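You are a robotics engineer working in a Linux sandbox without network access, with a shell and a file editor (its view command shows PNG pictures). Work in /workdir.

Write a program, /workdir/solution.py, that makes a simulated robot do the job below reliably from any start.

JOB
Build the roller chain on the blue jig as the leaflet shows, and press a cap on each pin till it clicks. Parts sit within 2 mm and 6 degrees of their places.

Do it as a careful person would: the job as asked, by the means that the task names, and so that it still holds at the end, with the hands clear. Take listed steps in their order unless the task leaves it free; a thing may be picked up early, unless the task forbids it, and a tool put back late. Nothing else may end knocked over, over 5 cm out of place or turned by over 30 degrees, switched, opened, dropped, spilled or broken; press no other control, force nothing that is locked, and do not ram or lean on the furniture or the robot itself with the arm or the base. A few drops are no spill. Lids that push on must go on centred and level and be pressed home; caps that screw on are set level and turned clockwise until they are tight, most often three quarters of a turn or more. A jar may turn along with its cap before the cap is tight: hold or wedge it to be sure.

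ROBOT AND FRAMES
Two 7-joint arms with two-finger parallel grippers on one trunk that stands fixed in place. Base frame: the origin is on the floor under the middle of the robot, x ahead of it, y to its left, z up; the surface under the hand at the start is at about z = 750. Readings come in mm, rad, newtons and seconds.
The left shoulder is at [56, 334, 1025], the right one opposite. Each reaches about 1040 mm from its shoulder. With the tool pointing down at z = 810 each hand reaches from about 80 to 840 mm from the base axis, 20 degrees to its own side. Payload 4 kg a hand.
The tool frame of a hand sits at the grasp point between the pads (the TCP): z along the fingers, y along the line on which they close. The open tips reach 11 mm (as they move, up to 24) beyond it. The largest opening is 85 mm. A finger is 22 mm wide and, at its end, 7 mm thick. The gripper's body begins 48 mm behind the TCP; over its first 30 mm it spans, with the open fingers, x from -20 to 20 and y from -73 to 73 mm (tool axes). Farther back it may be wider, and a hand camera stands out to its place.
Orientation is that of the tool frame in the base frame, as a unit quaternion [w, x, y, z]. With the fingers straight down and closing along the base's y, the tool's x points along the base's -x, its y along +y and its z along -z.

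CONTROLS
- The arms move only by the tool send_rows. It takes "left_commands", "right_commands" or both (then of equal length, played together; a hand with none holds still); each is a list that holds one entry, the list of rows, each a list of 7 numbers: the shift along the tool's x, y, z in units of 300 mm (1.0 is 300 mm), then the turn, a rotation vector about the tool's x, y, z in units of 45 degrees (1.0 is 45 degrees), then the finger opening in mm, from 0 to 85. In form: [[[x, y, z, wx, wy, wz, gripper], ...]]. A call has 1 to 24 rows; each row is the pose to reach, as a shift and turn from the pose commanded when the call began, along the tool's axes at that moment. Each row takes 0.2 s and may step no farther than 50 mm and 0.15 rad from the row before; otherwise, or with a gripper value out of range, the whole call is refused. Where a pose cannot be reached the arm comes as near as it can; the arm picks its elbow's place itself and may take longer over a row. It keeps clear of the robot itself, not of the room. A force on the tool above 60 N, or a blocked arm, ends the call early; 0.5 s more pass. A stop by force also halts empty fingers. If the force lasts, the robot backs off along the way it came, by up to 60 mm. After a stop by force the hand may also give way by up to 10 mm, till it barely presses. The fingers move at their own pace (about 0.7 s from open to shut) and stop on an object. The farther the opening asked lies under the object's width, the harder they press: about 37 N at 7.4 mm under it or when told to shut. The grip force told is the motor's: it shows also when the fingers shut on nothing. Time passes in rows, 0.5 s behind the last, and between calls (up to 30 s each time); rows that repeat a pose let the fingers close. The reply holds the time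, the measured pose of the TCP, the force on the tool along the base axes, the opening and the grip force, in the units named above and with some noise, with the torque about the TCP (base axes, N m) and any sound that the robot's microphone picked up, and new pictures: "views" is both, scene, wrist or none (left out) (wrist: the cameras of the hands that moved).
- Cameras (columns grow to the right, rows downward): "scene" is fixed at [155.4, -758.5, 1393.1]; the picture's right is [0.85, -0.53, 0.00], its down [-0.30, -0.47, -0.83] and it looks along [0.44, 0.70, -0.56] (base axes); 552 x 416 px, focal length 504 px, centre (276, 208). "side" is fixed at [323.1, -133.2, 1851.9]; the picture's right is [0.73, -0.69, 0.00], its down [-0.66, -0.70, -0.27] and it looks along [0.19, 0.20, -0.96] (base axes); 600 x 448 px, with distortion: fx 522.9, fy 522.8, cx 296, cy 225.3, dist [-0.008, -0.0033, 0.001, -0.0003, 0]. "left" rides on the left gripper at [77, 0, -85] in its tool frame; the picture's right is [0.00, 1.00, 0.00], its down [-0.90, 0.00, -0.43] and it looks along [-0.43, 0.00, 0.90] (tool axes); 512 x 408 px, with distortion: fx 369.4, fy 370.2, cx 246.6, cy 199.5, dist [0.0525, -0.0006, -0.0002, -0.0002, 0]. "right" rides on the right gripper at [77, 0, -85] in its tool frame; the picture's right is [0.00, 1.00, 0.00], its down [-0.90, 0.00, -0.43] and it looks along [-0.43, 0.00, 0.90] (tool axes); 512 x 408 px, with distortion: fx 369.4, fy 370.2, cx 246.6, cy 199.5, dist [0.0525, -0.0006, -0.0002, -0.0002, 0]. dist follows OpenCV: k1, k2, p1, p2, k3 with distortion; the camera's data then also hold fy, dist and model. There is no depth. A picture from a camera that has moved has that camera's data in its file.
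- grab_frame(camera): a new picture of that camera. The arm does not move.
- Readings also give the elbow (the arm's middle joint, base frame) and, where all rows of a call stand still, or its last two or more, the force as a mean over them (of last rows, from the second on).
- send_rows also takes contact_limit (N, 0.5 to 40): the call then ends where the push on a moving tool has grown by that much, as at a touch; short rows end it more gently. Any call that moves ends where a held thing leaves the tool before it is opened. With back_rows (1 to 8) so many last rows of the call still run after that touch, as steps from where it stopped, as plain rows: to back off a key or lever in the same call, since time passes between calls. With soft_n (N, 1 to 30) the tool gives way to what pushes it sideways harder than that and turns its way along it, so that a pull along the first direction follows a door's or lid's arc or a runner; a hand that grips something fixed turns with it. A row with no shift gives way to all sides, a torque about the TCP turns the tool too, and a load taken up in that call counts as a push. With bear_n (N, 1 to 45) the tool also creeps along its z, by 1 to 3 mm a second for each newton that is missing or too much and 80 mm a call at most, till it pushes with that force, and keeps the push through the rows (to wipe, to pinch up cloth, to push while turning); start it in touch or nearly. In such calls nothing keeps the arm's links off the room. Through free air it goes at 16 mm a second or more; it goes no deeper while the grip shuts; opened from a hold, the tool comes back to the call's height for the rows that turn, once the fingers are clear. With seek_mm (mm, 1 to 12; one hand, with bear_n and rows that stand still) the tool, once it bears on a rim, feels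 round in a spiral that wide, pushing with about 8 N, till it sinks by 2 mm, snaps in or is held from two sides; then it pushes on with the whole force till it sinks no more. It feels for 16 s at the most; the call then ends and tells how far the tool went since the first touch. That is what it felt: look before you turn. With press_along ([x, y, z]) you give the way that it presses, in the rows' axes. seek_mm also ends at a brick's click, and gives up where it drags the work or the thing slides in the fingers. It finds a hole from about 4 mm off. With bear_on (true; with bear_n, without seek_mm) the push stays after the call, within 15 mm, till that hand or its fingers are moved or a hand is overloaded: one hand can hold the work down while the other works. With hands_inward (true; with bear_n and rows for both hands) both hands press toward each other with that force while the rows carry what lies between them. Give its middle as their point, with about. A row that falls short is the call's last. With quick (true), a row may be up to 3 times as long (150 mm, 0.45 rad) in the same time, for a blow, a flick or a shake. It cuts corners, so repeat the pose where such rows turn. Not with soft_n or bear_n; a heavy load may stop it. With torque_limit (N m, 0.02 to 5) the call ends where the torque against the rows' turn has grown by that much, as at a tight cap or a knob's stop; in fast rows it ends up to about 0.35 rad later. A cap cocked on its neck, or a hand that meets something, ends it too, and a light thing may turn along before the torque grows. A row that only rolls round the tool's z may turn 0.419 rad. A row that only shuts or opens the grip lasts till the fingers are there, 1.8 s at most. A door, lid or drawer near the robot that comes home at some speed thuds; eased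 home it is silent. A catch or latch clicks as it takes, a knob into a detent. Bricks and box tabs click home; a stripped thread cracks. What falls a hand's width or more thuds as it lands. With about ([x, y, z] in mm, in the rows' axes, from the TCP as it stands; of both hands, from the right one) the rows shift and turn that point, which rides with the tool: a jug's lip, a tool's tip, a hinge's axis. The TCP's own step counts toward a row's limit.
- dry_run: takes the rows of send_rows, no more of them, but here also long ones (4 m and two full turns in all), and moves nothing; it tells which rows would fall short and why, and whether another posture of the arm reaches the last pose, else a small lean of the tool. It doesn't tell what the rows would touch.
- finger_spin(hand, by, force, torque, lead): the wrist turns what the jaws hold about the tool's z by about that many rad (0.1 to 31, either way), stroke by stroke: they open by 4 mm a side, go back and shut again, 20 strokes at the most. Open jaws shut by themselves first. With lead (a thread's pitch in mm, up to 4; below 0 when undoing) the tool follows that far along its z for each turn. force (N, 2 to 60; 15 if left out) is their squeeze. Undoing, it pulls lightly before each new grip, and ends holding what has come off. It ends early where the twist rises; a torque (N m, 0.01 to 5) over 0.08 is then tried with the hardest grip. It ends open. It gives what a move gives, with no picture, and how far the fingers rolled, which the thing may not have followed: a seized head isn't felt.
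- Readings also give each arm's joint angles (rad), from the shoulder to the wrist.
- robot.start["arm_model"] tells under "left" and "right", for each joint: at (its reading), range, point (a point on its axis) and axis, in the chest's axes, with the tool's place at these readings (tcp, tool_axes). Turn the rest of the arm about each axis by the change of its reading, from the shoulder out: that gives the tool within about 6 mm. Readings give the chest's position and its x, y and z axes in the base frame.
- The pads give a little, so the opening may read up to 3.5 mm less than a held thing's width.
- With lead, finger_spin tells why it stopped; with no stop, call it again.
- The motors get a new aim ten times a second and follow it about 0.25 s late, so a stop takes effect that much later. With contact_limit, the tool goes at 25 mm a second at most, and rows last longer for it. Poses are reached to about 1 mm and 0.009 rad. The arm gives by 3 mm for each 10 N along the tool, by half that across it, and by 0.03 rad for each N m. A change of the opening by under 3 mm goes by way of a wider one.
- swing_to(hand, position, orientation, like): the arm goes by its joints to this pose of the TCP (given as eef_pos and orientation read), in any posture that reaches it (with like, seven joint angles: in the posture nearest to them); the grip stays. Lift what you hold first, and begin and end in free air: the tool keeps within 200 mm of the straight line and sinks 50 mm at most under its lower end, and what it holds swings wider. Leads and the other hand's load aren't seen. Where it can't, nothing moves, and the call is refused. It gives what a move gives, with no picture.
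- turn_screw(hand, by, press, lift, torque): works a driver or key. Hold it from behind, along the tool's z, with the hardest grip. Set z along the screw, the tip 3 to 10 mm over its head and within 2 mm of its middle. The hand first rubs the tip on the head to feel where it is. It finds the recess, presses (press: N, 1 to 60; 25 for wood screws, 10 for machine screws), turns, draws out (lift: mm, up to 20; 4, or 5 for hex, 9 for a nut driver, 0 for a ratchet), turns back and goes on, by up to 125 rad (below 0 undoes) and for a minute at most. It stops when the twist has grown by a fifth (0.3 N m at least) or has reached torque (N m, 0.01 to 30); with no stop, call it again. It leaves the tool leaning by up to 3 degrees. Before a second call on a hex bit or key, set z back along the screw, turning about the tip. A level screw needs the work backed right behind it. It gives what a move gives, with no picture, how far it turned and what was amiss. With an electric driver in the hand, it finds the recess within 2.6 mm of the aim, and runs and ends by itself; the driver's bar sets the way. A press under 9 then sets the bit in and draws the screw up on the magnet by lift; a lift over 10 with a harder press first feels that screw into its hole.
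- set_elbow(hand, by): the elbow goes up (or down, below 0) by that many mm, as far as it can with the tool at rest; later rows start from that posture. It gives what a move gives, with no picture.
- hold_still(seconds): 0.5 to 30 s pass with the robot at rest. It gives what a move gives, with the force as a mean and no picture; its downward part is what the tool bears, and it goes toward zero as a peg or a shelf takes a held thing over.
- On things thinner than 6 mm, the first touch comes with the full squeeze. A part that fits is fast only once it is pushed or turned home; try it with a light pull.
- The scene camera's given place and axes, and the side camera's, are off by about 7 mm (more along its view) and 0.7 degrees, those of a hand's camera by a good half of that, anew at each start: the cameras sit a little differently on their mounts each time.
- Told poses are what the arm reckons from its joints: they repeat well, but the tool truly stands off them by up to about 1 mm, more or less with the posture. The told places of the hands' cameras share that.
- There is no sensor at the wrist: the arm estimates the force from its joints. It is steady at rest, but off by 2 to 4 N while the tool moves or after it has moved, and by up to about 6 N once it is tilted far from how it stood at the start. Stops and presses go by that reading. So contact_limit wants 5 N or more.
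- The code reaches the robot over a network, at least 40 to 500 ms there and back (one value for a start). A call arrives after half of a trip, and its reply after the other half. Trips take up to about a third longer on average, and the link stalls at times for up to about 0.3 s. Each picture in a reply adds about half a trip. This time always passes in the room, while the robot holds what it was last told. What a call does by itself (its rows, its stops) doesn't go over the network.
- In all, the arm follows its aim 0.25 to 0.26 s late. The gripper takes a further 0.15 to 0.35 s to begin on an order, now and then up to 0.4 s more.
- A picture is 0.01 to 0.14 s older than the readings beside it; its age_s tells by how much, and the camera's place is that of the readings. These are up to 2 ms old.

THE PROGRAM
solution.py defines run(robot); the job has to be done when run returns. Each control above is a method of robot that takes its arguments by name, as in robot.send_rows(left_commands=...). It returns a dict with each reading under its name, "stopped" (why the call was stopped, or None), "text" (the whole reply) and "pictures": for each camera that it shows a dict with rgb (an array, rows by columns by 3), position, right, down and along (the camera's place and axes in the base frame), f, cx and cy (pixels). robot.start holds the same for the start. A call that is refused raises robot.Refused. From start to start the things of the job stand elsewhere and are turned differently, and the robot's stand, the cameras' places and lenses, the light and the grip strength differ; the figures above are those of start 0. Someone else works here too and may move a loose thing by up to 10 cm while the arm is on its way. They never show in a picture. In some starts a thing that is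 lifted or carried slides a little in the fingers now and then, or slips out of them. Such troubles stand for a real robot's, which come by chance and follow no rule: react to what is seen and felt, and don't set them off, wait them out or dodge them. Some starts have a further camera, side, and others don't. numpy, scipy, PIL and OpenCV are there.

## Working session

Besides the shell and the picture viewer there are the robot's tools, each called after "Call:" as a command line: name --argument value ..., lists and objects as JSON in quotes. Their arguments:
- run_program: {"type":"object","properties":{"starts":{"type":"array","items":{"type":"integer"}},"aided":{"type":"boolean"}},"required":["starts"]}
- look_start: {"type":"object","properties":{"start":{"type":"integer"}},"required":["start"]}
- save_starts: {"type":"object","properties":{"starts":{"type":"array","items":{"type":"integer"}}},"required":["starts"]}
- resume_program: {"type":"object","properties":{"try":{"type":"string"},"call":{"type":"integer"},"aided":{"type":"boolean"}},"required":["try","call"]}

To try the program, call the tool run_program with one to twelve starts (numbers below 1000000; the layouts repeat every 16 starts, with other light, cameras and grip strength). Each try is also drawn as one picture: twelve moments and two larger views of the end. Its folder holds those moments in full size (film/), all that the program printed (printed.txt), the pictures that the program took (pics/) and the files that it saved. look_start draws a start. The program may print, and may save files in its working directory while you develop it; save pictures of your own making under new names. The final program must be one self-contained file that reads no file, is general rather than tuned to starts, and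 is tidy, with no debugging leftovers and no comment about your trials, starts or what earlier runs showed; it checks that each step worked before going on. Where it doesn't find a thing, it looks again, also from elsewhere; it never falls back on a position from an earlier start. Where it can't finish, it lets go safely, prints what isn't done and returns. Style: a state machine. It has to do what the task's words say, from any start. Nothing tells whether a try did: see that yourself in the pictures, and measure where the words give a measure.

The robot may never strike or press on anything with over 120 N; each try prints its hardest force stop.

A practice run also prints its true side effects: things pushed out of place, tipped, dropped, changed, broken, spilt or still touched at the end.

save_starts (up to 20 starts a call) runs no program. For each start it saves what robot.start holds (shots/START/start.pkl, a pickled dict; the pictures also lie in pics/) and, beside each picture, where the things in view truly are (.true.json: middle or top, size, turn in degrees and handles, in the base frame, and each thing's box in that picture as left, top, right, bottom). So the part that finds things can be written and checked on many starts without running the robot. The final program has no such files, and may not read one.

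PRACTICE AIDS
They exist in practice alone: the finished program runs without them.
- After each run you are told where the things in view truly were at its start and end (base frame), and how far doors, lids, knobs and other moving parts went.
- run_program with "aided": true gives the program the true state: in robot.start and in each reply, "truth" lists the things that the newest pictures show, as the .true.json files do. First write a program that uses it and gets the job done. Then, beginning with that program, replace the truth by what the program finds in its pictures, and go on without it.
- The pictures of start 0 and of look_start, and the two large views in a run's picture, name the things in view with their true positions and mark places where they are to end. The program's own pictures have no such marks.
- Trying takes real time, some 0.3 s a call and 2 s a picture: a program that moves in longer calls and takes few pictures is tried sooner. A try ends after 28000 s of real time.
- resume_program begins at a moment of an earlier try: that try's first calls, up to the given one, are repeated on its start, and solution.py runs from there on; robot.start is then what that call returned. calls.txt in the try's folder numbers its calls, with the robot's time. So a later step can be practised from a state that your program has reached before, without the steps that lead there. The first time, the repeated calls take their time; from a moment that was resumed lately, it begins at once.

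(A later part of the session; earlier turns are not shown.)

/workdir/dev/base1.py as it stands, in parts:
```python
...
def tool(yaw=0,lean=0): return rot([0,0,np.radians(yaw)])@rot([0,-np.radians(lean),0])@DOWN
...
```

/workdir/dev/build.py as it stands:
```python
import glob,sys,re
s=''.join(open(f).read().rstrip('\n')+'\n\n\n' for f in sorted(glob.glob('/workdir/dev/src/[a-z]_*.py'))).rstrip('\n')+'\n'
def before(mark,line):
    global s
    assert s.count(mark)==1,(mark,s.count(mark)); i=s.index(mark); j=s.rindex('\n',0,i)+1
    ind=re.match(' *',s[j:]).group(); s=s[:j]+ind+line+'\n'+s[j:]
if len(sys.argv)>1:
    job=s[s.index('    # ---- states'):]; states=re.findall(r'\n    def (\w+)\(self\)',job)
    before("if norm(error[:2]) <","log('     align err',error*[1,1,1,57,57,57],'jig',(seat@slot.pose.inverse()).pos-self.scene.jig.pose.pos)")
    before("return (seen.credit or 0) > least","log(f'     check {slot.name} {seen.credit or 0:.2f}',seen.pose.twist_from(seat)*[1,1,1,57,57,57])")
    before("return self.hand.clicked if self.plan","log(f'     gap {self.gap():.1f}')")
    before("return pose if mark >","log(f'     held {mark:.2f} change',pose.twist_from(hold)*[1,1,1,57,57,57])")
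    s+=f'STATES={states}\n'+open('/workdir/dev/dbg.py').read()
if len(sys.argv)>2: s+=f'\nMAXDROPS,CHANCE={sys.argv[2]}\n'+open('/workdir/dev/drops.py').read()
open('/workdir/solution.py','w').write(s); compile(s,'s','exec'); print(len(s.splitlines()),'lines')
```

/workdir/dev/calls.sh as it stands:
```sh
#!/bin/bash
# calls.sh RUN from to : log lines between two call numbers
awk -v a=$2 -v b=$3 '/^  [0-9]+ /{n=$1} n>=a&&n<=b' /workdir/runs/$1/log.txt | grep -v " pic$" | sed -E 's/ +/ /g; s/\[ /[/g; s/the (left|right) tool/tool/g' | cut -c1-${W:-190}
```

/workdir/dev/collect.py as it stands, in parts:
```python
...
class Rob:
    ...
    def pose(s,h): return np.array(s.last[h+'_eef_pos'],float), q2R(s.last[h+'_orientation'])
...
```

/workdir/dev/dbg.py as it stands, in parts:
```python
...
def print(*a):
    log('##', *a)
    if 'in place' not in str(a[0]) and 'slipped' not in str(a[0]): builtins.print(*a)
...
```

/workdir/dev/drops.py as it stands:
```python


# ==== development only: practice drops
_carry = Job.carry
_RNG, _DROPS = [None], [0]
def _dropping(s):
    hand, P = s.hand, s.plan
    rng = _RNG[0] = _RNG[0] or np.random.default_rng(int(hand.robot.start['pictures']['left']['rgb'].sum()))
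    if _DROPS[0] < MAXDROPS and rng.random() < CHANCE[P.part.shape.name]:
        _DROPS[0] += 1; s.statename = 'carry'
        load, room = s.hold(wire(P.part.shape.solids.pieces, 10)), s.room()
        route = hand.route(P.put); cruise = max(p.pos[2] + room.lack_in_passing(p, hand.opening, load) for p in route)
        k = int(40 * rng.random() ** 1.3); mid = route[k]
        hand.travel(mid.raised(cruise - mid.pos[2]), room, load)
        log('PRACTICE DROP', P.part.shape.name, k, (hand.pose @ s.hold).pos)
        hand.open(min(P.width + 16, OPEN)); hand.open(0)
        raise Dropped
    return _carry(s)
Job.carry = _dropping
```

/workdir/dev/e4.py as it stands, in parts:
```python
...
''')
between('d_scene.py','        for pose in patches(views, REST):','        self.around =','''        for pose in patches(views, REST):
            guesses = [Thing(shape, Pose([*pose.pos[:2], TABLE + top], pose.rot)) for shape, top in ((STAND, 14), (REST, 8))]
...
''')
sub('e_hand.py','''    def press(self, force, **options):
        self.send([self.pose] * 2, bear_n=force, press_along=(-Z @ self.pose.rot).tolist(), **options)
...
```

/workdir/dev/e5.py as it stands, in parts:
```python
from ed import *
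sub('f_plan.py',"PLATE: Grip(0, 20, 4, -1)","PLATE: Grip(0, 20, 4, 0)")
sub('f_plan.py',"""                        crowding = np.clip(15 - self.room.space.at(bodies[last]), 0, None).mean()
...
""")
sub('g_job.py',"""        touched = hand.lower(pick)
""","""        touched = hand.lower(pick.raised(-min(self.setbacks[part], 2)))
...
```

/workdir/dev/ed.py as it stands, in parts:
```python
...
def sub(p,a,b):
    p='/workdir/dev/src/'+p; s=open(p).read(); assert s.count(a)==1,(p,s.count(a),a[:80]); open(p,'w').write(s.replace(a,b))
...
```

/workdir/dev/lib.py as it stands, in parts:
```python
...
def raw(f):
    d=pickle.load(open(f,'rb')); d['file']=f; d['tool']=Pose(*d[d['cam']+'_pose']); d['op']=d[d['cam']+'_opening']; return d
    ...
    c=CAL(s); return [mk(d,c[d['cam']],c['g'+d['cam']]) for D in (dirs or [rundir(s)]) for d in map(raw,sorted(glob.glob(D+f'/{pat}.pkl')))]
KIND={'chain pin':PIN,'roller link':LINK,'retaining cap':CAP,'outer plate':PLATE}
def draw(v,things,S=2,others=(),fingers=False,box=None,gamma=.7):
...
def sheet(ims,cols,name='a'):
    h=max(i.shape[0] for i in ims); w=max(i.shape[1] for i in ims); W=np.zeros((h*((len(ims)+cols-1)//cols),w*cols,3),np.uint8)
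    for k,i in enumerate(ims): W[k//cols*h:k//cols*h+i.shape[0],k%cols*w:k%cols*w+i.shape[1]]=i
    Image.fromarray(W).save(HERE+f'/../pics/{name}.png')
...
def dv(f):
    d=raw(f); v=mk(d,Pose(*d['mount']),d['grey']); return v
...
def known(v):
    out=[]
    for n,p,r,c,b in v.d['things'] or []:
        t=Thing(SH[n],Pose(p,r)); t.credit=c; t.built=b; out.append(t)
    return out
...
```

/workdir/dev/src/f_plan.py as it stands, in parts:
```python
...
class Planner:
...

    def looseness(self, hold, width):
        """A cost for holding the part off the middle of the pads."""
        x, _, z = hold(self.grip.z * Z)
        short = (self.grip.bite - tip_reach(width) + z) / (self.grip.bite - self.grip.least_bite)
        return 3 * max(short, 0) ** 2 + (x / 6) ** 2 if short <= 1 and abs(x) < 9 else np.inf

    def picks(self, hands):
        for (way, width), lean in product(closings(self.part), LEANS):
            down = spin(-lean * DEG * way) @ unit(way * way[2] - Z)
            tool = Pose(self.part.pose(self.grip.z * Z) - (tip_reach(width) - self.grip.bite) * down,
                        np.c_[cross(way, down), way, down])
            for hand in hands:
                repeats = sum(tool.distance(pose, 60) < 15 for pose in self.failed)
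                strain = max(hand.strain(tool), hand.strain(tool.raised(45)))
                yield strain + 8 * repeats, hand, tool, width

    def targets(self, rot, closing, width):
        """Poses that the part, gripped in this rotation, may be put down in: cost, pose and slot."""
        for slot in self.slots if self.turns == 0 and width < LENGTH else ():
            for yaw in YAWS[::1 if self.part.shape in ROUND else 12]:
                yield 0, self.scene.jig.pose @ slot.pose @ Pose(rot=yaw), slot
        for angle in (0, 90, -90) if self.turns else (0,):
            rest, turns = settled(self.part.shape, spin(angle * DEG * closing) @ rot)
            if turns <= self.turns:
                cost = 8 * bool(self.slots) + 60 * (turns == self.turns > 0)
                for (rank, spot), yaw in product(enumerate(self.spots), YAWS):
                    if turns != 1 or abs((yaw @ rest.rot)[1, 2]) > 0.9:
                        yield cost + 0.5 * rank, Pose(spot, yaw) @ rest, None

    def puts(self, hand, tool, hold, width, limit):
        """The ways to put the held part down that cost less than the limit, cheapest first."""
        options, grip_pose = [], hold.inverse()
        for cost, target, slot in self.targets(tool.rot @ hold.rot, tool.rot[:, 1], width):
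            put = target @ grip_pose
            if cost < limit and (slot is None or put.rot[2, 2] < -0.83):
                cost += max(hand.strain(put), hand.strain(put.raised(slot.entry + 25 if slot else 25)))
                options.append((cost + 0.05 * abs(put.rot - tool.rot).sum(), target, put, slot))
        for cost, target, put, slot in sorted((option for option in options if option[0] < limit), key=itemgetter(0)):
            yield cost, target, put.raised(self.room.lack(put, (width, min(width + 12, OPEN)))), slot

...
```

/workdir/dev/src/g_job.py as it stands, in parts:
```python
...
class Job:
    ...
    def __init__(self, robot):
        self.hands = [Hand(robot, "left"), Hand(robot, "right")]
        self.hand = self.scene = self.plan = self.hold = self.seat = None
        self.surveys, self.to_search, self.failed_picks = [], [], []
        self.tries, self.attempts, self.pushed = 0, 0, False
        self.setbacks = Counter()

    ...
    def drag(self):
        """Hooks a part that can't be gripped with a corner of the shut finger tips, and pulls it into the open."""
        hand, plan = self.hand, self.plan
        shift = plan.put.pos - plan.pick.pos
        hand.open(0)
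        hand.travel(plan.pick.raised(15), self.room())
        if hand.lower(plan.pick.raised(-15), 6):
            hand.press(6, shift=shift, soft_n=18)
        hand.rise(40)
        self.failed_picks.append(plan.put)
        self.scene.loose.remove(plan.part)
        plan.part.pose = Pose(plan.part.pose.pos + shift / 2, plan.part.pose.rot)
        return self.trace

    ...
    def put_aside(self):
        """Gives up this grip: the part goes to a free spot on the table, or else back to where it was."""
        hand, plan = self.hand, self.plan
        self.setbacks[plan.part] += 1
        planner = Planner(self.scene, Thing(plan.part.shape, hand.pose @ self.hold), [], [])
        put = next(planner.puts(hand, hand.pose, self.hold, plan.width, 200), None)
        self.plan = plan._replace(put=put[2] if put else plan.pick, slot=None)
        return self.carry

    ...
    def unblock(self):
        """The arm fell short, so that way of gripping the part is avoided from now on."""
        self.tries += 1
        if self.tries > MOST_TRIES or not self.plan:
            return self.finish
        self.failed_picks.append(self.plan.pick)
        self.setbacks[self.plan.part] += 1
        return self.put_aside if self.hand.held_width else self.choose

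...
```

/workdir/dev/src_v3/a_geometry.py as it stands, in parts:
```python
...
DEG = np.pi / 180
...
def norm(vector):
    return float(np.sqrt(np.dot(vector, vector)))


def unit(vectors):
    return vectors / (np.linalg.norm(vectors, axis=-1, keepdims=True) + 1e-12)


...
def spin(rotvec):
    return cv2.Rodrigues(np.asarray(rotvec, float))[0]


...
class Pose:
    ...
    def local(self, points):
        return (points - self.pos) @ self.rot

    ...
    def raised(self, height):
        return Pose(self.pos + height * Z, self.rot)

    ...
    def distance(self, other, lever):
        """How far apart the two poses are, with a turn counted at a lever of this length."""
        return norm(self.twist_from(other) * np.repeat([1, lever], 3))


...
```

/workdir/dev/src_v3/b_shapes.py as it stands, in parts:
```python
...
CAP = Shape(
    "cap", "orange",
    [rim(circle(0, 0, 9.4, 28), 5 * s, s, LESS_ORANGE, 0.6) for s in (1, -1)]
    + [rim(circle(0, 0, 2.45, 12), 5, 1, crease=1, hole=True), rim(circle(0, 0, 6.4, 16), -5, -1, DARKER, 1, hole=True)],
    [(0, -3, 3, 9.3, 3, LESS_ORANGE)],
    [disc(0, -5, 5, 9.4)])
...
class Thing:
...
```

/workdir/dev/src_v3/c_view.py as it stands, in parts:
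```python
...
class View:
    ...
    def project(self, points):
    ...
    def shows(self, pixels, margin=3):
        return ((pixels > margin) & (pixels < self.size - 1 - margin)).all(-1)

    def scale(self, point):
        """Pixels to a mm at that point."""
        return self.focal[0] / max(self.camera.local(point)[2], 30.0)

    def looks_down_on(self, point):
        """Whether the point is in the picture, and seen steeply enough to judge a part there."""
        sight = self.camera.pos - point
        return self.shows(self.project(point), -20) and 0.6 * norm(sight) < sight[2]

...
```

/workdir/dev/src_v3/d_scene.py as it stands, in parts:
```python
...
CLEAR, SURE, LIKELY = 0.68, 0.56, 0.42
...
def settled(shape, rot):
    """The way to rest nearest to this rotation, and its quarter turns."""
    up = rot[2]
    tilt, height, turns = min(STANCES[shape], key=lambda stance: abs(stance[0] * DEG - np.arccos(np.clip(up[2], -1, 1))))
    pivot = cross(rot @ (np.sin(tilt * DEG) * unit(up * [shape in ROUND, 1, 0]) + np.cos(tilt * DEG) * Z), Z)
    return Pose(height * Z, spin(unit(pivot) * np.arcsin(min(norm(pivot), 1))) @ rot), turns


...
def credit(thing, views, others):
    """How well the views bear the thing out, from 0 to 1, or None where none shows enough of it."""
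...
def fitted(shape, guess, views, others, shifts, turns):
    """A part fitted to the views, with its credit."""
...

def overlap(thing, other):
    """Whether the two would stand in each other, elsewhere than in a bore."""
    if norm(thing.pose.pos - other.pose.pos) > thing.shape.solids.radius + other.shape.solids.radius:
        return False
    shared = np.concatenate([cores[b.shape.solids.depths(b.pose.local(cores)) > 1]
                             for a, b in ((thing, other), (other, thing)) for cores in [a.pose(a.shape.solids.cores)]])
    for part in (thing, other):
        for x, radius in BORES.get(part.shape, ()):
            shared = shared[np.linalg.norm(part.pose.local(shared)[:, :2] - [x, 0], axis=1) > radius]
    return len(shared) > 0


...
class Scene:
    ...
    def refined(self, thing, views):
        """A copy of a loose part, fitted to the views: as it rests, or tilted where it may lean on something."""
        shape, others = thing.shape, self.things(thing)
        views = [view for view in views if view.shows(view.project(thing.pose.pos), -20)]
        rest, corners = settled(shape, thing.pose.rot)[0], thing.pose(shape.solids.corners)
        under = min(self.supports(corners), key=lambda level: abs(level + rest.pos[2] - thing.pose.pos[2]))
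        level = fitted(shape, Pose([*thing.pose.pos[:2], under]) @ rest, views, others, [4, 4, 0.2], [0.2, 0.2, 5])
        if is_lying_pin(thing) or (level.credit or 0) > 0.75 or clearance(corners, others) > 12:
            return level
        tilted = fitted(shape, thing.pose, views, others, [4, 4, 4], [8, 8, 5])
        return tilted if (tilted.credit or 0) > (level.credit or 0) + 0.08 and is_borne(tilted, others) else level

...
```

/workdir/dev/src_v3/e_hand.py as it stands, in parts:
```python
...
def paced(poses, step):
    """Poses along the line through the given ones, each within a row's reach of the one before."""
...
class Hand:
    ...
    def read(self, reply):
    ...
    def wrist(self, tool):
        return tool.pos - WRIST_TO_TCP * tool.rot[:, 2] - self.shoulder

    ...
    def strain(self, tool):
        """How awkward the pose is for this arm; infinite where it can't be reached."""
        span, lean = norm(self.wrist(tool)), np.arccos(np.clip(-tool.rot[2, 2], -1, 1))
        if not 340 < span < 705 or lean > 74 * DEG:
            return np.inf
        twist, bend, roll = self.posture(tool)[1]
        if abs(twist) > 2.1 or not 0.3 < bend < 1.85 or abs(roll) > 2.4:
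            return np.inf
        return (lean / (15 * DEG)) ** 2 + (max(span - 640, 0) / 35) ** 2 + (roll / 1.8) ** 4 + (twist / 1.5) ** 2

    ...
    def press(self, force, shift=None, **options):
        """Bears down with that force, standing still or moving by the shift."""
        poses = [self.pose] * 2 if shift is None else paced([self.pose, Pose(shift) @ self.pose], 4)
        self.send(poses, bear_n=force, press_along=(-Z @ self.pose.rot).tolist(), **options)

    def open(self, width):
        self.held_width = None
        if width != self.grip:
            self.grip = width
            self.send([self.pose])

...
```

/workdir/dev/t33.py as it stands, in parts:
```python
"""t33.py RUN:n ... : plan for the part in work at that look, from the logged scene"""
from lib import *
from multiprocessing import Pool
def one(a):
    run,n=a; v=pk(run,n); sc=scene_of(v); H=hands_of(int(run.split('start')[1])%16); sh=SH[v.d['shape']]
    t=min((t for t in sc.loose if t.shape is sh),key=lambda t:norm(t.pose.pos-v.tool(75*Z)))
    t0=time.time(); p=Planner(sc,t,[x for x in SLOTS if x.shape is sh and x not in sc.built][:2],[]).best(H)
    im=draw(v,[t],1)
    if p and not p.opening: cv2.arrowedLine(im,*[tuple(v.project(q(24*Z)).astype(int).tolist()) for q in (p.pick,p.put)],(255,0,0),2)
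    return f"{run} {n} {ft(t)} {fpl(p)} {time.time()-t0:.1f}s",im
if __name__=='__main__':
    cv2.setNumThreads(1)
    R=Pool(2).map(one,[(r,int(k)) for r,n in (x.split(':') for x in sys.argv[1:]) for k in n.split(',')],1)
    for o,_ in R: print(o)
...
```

View /workdir/pics/a.png

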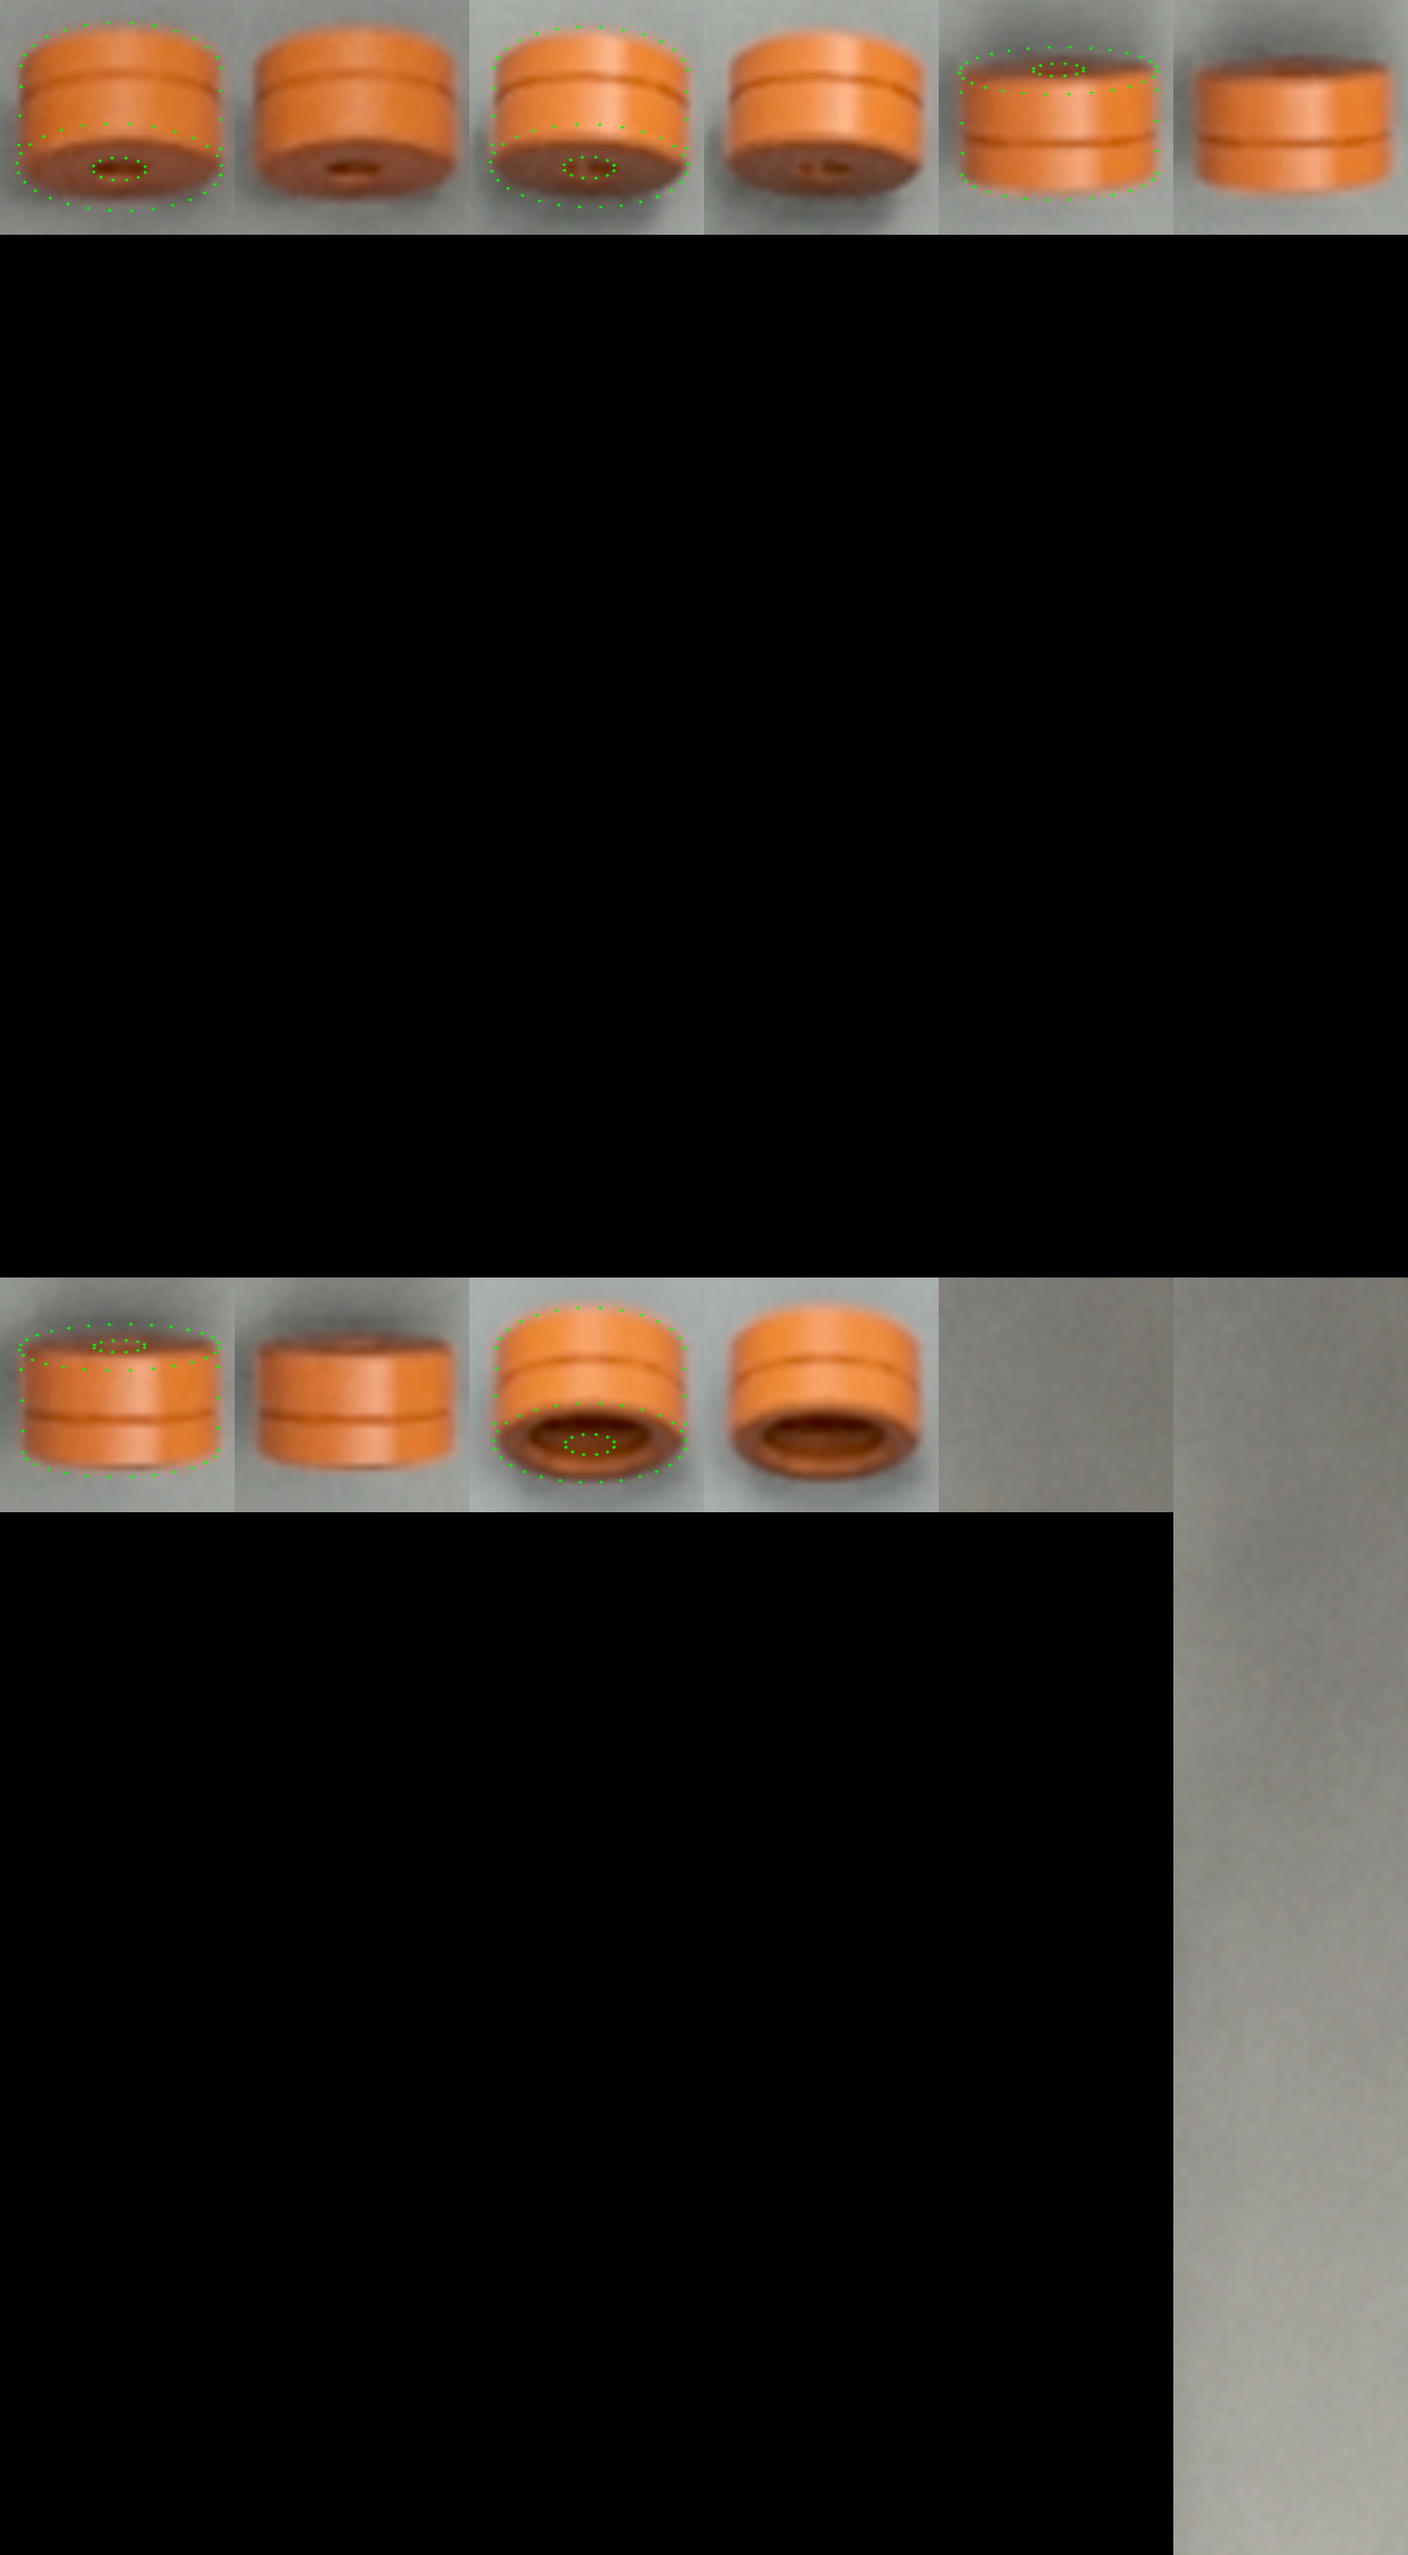

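```bash
cd /workdir/dev; export OMP_NUM_THREADS=1 OPENBLAS_NUM_THREADS=1
cat > t36.py <<'E'
from lib import *
R=[]
for f in sorted(glob.glob('../runs/01[3-9]_*/*_[lt][or]*.pkl')):
    d=raw(f)
    if d['shape']!='cap' or not d['truth']: continue
    v=dv(f); K=known(v)
    for t in K:
        if t.shape is CAP and not t.built and abs(t.pose.rot[2,2])<.5 and v.looks_down_on(t.pose.pos) and any(u['name']=='retaining cap' and norm(u['centre']-t.pose.pos)<5 and 60<u['tilt']<120 for u in d['truth']):
            O=[k for k in K if k is not t]; P=[t.pose,t.pose@Pose(rot=spin(np.pi*X))]; P.sort(key=lambda p:-p.local(v.camera.pos)[2])
            a,b=[fitted(CAP,p,[v],O,[4,4,.5],[5,5,5]) for p in P]
            if a.credit and b.credit and v.shows(v.project(t.pose.pos),20):
                c=v.project(a.pose.pos); s=v.scale(a.pose.pos); im=cv2.resize(cv2.getRectSubPix(v.rgb,(int(30*s),)*2,tuple(c)),(100,100),interpolation=cv2.INTER_CUBIC)
                cv2.putText(im,f"{a.credit-b.credit:.2f} {max(a.credit,b.credit):.2f}",(2,12),0,.45,(0,0,255),1); R.append((a.credit-b.credit,im))
R.sort(key=itemgetter(0)); print(len(R)); sheet([i for _,i in R],13)
E
python3 t36.py
```

```text
39
```

View /workdir/pics/a.png

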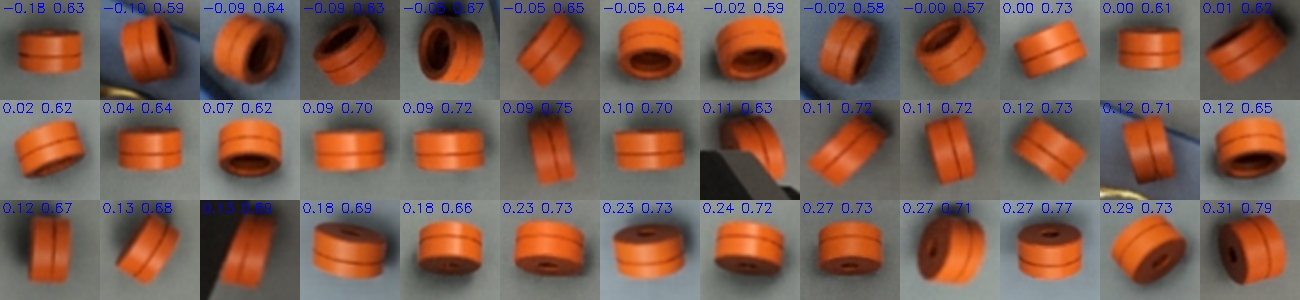

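```bash
cd /workdir/dev; export OMP_NUM_THREADS=1 OPENBLAS_NUM_THREADS=1
cat > e6.py <<'E'
from ed import *
sub('d_scene.py','''def overlap(thing, other):''','''def right_way_round(cap, views, others):
    """The cap or its reverse: an end that shows is taken for the open one unless the closed one fits far better."""
    near = [view for view in views if view.scale(cap.pose.pos) > 1.3]
    facing, view = max(((unit(cap.pose.local(view.camera.pos))[2], view) for view in near),
                       key=lambda pair: abs(pair[0]), default=(0, None))
    if abs(facing) < 0.25:
        return cap
    reverse = Thing(CAP, cap.pose @ Pose(rot=spin(np.pi * X)))
    marks = [credit(part, [view], others) or 0 for part in (cap, reverse)]
    if max(marks) < SURE or marks[0] - marks[1] > 0.14 * np.sign(facing):
        return cap
    reverse.credit = max(credit(reverse, views, others), cap.credit)
    return reverse


def overlap(thing, other):''')
sub('d_scene.py','''        rest, corners = settled(shape, thing.pose.rot)[0], thing.pose(shape.solids.corners)
''','''        (rest, turns), corners = settled(shape, thing.pose.rot), thing.pose(shape.solids.corners)
''')
sub('d_scene.py','''        level = fitted(shape, Pose([*thing.pose.pos[:2], under]) @ rest, views, others, [4, 4, 0.2], [0.2, 0.2, 5])
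''','''        play = 5 if shape is CAP and turns == 1 else 0.2
        level = fitted(shape, Pose([*thing.pose.pos[:2], under]) @ rest, views, others, [4, 4, 0.2], [play, play, 5])
        if shape is CAP:
            level = right_way_round(level, views, others)
''')
sub('e_hand.py','''        span, lean = norm(self.wrist(tool)), np.arccos(np.clip(-tool.rot[2, 2], -1, 1))
        if not 340 < span < 705 or lean > 74 * DEG:
''','''        wrist, lean = self.wrist(tool), np.arccos(np.clip(-tool.rot[2, 2], -1, 1))
        span, from_other_shoulder = norm(wrist), norm(wrist + 2 * self.shoulder * Y)
        if not 340 < span < 705 or from_other_shoulder < 250 or lean > 74 * DEG:
''')
sub('e_hand.py',"paced([self.pose, Pose(shift) @ self.pose], 4)","paced([self.pose, Pose(shift) @ self.pose], 2.6)")
sub('g_job.py',"soft_n=18","soft_n=14")
sub('f_plan.py','''                repeats = sum(tool.distance(pose, 60) < 15 for pose in self.failed)
                strain = max(hand.strain(tool), hand.strain(tool.raised(45)))
                yield strain + 8 * repeats, hand, tool, width
''','''                yield self.effort(hand, tool, 45), hand, tool, width
''')
sub('f_plan.py','''    def looseness(self, hold, width):''','''    def effort(self, hand, tool, lift):
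        """A cost for bringing the tool to this pose from above, and more where it has failed before."""
        repeats = sum(norm(tool.pos - pose.pos) < 15 and tool.distance(pose, 60) < 15 for pose in self.failed)
        return max(hand.strain(tool), hand.strain(tool.raised(lift))) + 8 * repeats

    def looseness(self, hold, width):''')
sub('f_plan.py','''                cost += max(hand.strain(put), hand.strain(put.raised(slot.entry + 25 if slot else 25)))
''','''                cost += self.effort(hand, put, slot.entry + 25 if slot else 25)
''')
sub('f_plan.py','''                    if turns != 1 or abs((yaw @ rest.rot)[1, 2]) > 0.9:
                        yield cost + 0.5 * rank, Pose(spot, yaw) @ rest, None
''','''                    askew = turns == 1 and abs((yaw @ rest.rot)[1, 2]) < 0.9
                    yield cost + 0.5 * rank + 12 * askew, Pose(spot, yaw) @ rest, None
''')
sub('g_job.py','''Thing(plan.part.shape, hand.pose @ self.hold), [], [])''','''Thing(plan.part.shape, hand.pose @ self.hold), [], self.failed_poses)''')
sub('g_job.py','''        """The arm fell short, so that way of gripping the part is avoided from now on."""''','''        """The arm fell short, so the pose that it was on its way to is avoided from now on."""''')
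sub('g_job.py','''        self.failed_picks.append(self.plan.pick)
''','''        self.failed_picks.append(self.plan.put if self.hand.held_width else self.plan.pick)
''')
s=open('src/g_job.py').read().replace('failed_picks','failed_poses'); open('src/g_job.py','w').write(s)
E
python3 e6.py; python3 t33.py 019_start0:835,820,657,778,688 019_start4:59,635 019_start1:116,131
```

```text
019_start0 835 cap[460.  -1. 756.]y1t180c0.63 grip r c45 [-90.  32.   0.] [46. 43. -5.] 1.0s
019_start0 820 cap[699. -24. 755.]y0t180c0.75 grip r c69 [-150.   -8.    0.] [-239.   24.    0.] 0.6s
019_start0 657 cap[ 559. -191.  755.]y0t180c0.76 grip l c31 [-165.  -48.    0.] [-88. 178.   3.] 0.7s
019_start0 778 cap[461.  43. 755.]y-0t0c0.72 grip r c1 [-135.   -8.    0.] cap 2 0.2s
019_start0 688 cap[692. 281. 759.]y-78t90c0.50 grip r c32 [-168.  -48.    0.] [-181. -186.    2.] 0.2s
019_start4 59 pin[527. -88. 770.]y26t94c0.83 grip r c38 [116.  32.   0.] [131.  41.  -2.] 0.5s
019_start4 635 cap[ 698. -245.  759.]y48t90c0.59 grip r c68 [138.  -0.  -0.] [-278.  245.    0.] 0.2s
019_start1 116 pin[ 715. -124.  758.]y92t94c0.79 grip r c70 [-178.   -8.   -0.] [-278.  188.    0.] 0.2s
019_start1 131 pin[440.  60. 758.]y167t94c0.79 grip l c38 [-103.   32.    0.] [  85. -176.   10.] 0.4s
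```

```bash
cd /workdir/dev; W=250 sh calls.sh 019_start0 724 742; echo; W=250 sh calls.sh 018_start8 649 658; for r in /workdir/runs/01[4589]_*; do grep -c "^INSERT" $r/log.txt 2>/dev/null | tr '\n' ' '; grep -c "seek" $r/log.txt 2>/dev/null| tr '\n' ' '; grep -c "^PUSH" $r/log.txt 2>/dev/null| tr '\n' '|'; done
```

```text
 724 t1506 send l [548.3 61.4 775.8] [150. 0. -0.] op18.4 F[-1 0 0] 
CARRY 
 725 t1509 send l [639.2 35.4 857.1] [150. -0. -0.] op18.4 F[1 0 -1] 
ALIGN 
 held 0.55 change [-1.6 1. -0. 0. -0.1 -0. ]
 align err [1.7 -1.3 -16.6 -0.3 -0. -0. ] jig [-0.7 -1.1 0.1]
 727 t1511 send l [641.5 34.4 842.7] [150. -0. 0.] op18.4 F[1 -1 -2] 
 held 0.56 change [-0. 0. -0. -0. -0.1 -0. ]
 align err [0.3 0.4 -0.3 0.1 -0.2 0. ] jig [0.3 -0.8 2. ]
INSERT 
 729 t1513 send l [641.4 34.5 839.1] [150. -0. 0.] op18.4 F[1 -2 -2] 
 730 t1514 send l [642.5 34.6 832.4] [150. -1. -0.] op18.4 F[0 0 6] cont7 
 gap -1.0
 731 t1527 send l [636.4 36.7 829.6] [150. -2. -0.] op18.4 F[2 -2 0] bear6 seek3 stopped in row 2 (left hand): it sank and bears again, or is held from two sides; the commanded pose is now the measured one tool went since the first touch: [-6.2, 2.1,
 gap -3.8
 732 t1528 send l [636.6 36.7 829.6] [150. -2. -0.] op18.4 F[2 -2 2] cont12 
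 gap -3.8
 733 t1529 send l [635.5 36.8 828.6] [150. -2. -0.] op31.3 F[1 -2 2] 
 734 t1531 send l [635.6 37. 872.3] [150. -2. -0.] op31.3 F[0 -2 -2] 
CHECK 
 735 t1533 send l [635.7 37.1 872.4] [150. -2. -0.] op85.2 F[0 -2 -2] 
 check cap 3 0.82 [-0.3 -0.3 0.7 0. 0. -0. ]
PUSH 
 737 t1536 send l [635.7 37.1 872.4] [150. -2. -0.] op0.0 F[0 -2 -2] 
 738 t1537 send l [640.5 34.4 854.8] [150. -0. 0.] op0.0 F[1 -1 0] 
 739 t1538 send l [639.7 34.7 839.9] [150. -0. 0.] op0.0 F[0 1 6] cont20 heard: snap
 740 t1540 send l [639.1 34.1 865.5] [150. -0. 0.] op0.0 F[0 -2 -1] 
 741 t1541 send l [641. 34.7 870.3] [150. -0. 0.] op0.0 F[-1 -1 -2] 
 742 t1542 send l [634.8 37. 872. ] [150. -2. -1.] op0.0 F[1 0 -1] 
CHECK 

 649 t1194 send r [637.4 -14.3 858.5] [180. -8. -0.] op18.8 F[-2 -3 1] 
ALIGN 
 held 0.66 change [-0.2 0.1 -0. 0. -0. 0. ]
 align err [0.3 0.3 -17.2 -0. 0.3 0. ] jig [0.3 0.6 -0. ]
 651 t1195 send r [637.9 -14. 841.8] [180. -8. -0.] op18.8 F[-2 -2 1] 
 held 0.65 change [0.1 0. -0. 0. 0. 0. ]
 align err [-0.4 0.1 -0.4 -0.2 0.2 0. ] jig [0. 0.5 0.1]
INSERT 
 653 t1196 send r [638.1 -13.8 839.2] [-180. -8. 0.] op18.8 F[0 -2 0] 
 654 t1197 send r [636.7 -13.8 831.1] [180. -8. -0.] op18.8 F[-1 -4 0] cont7 CONTACT 
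 gap -1.3
 655 t1199 send r [637.2 -13.8 831. ] [180. -7. -0.] op18.8 F[-3 -2 0] bear6 seek3 stopped in row 2 (right hand): it sank and bears again, or is held from two sides; the commanded pose is now the measured one tool went since the first touch: [0.4, 0.
 gap -1.4
 gap -1.4
 656 t1200 send r [637.2 -13.8 830.8] [180. -7. -0.] op30.8 F[-2 -2 0] 
 657 t1201 send r [637.2 -14. 876.3] [180. -8. -0.] op30.8 F[-2 -4 0] 
CHECK 
 658 t1203 send r [637.2 -13.8 876.3] [180. -8. -0.] op85.3 F[-3 -4 1] 
9 0 0|15 1 0|15 2 0|15 1 1|15 1 0|15 1 0|15 0 0|15 3 1|15 1 0|15 0 0|15 0 0|15 0 0|15 3 0|15 1 1|16 4 1|15 2 1|16 1 0|15 2 0|15 0 0|15 1 0|
```

```bash
cd /workdir/dev; python3 build.py dev "14,dict(plate=.35,pin=.4,link=.3,cap=.5)"
```

```text
1825 lines
```

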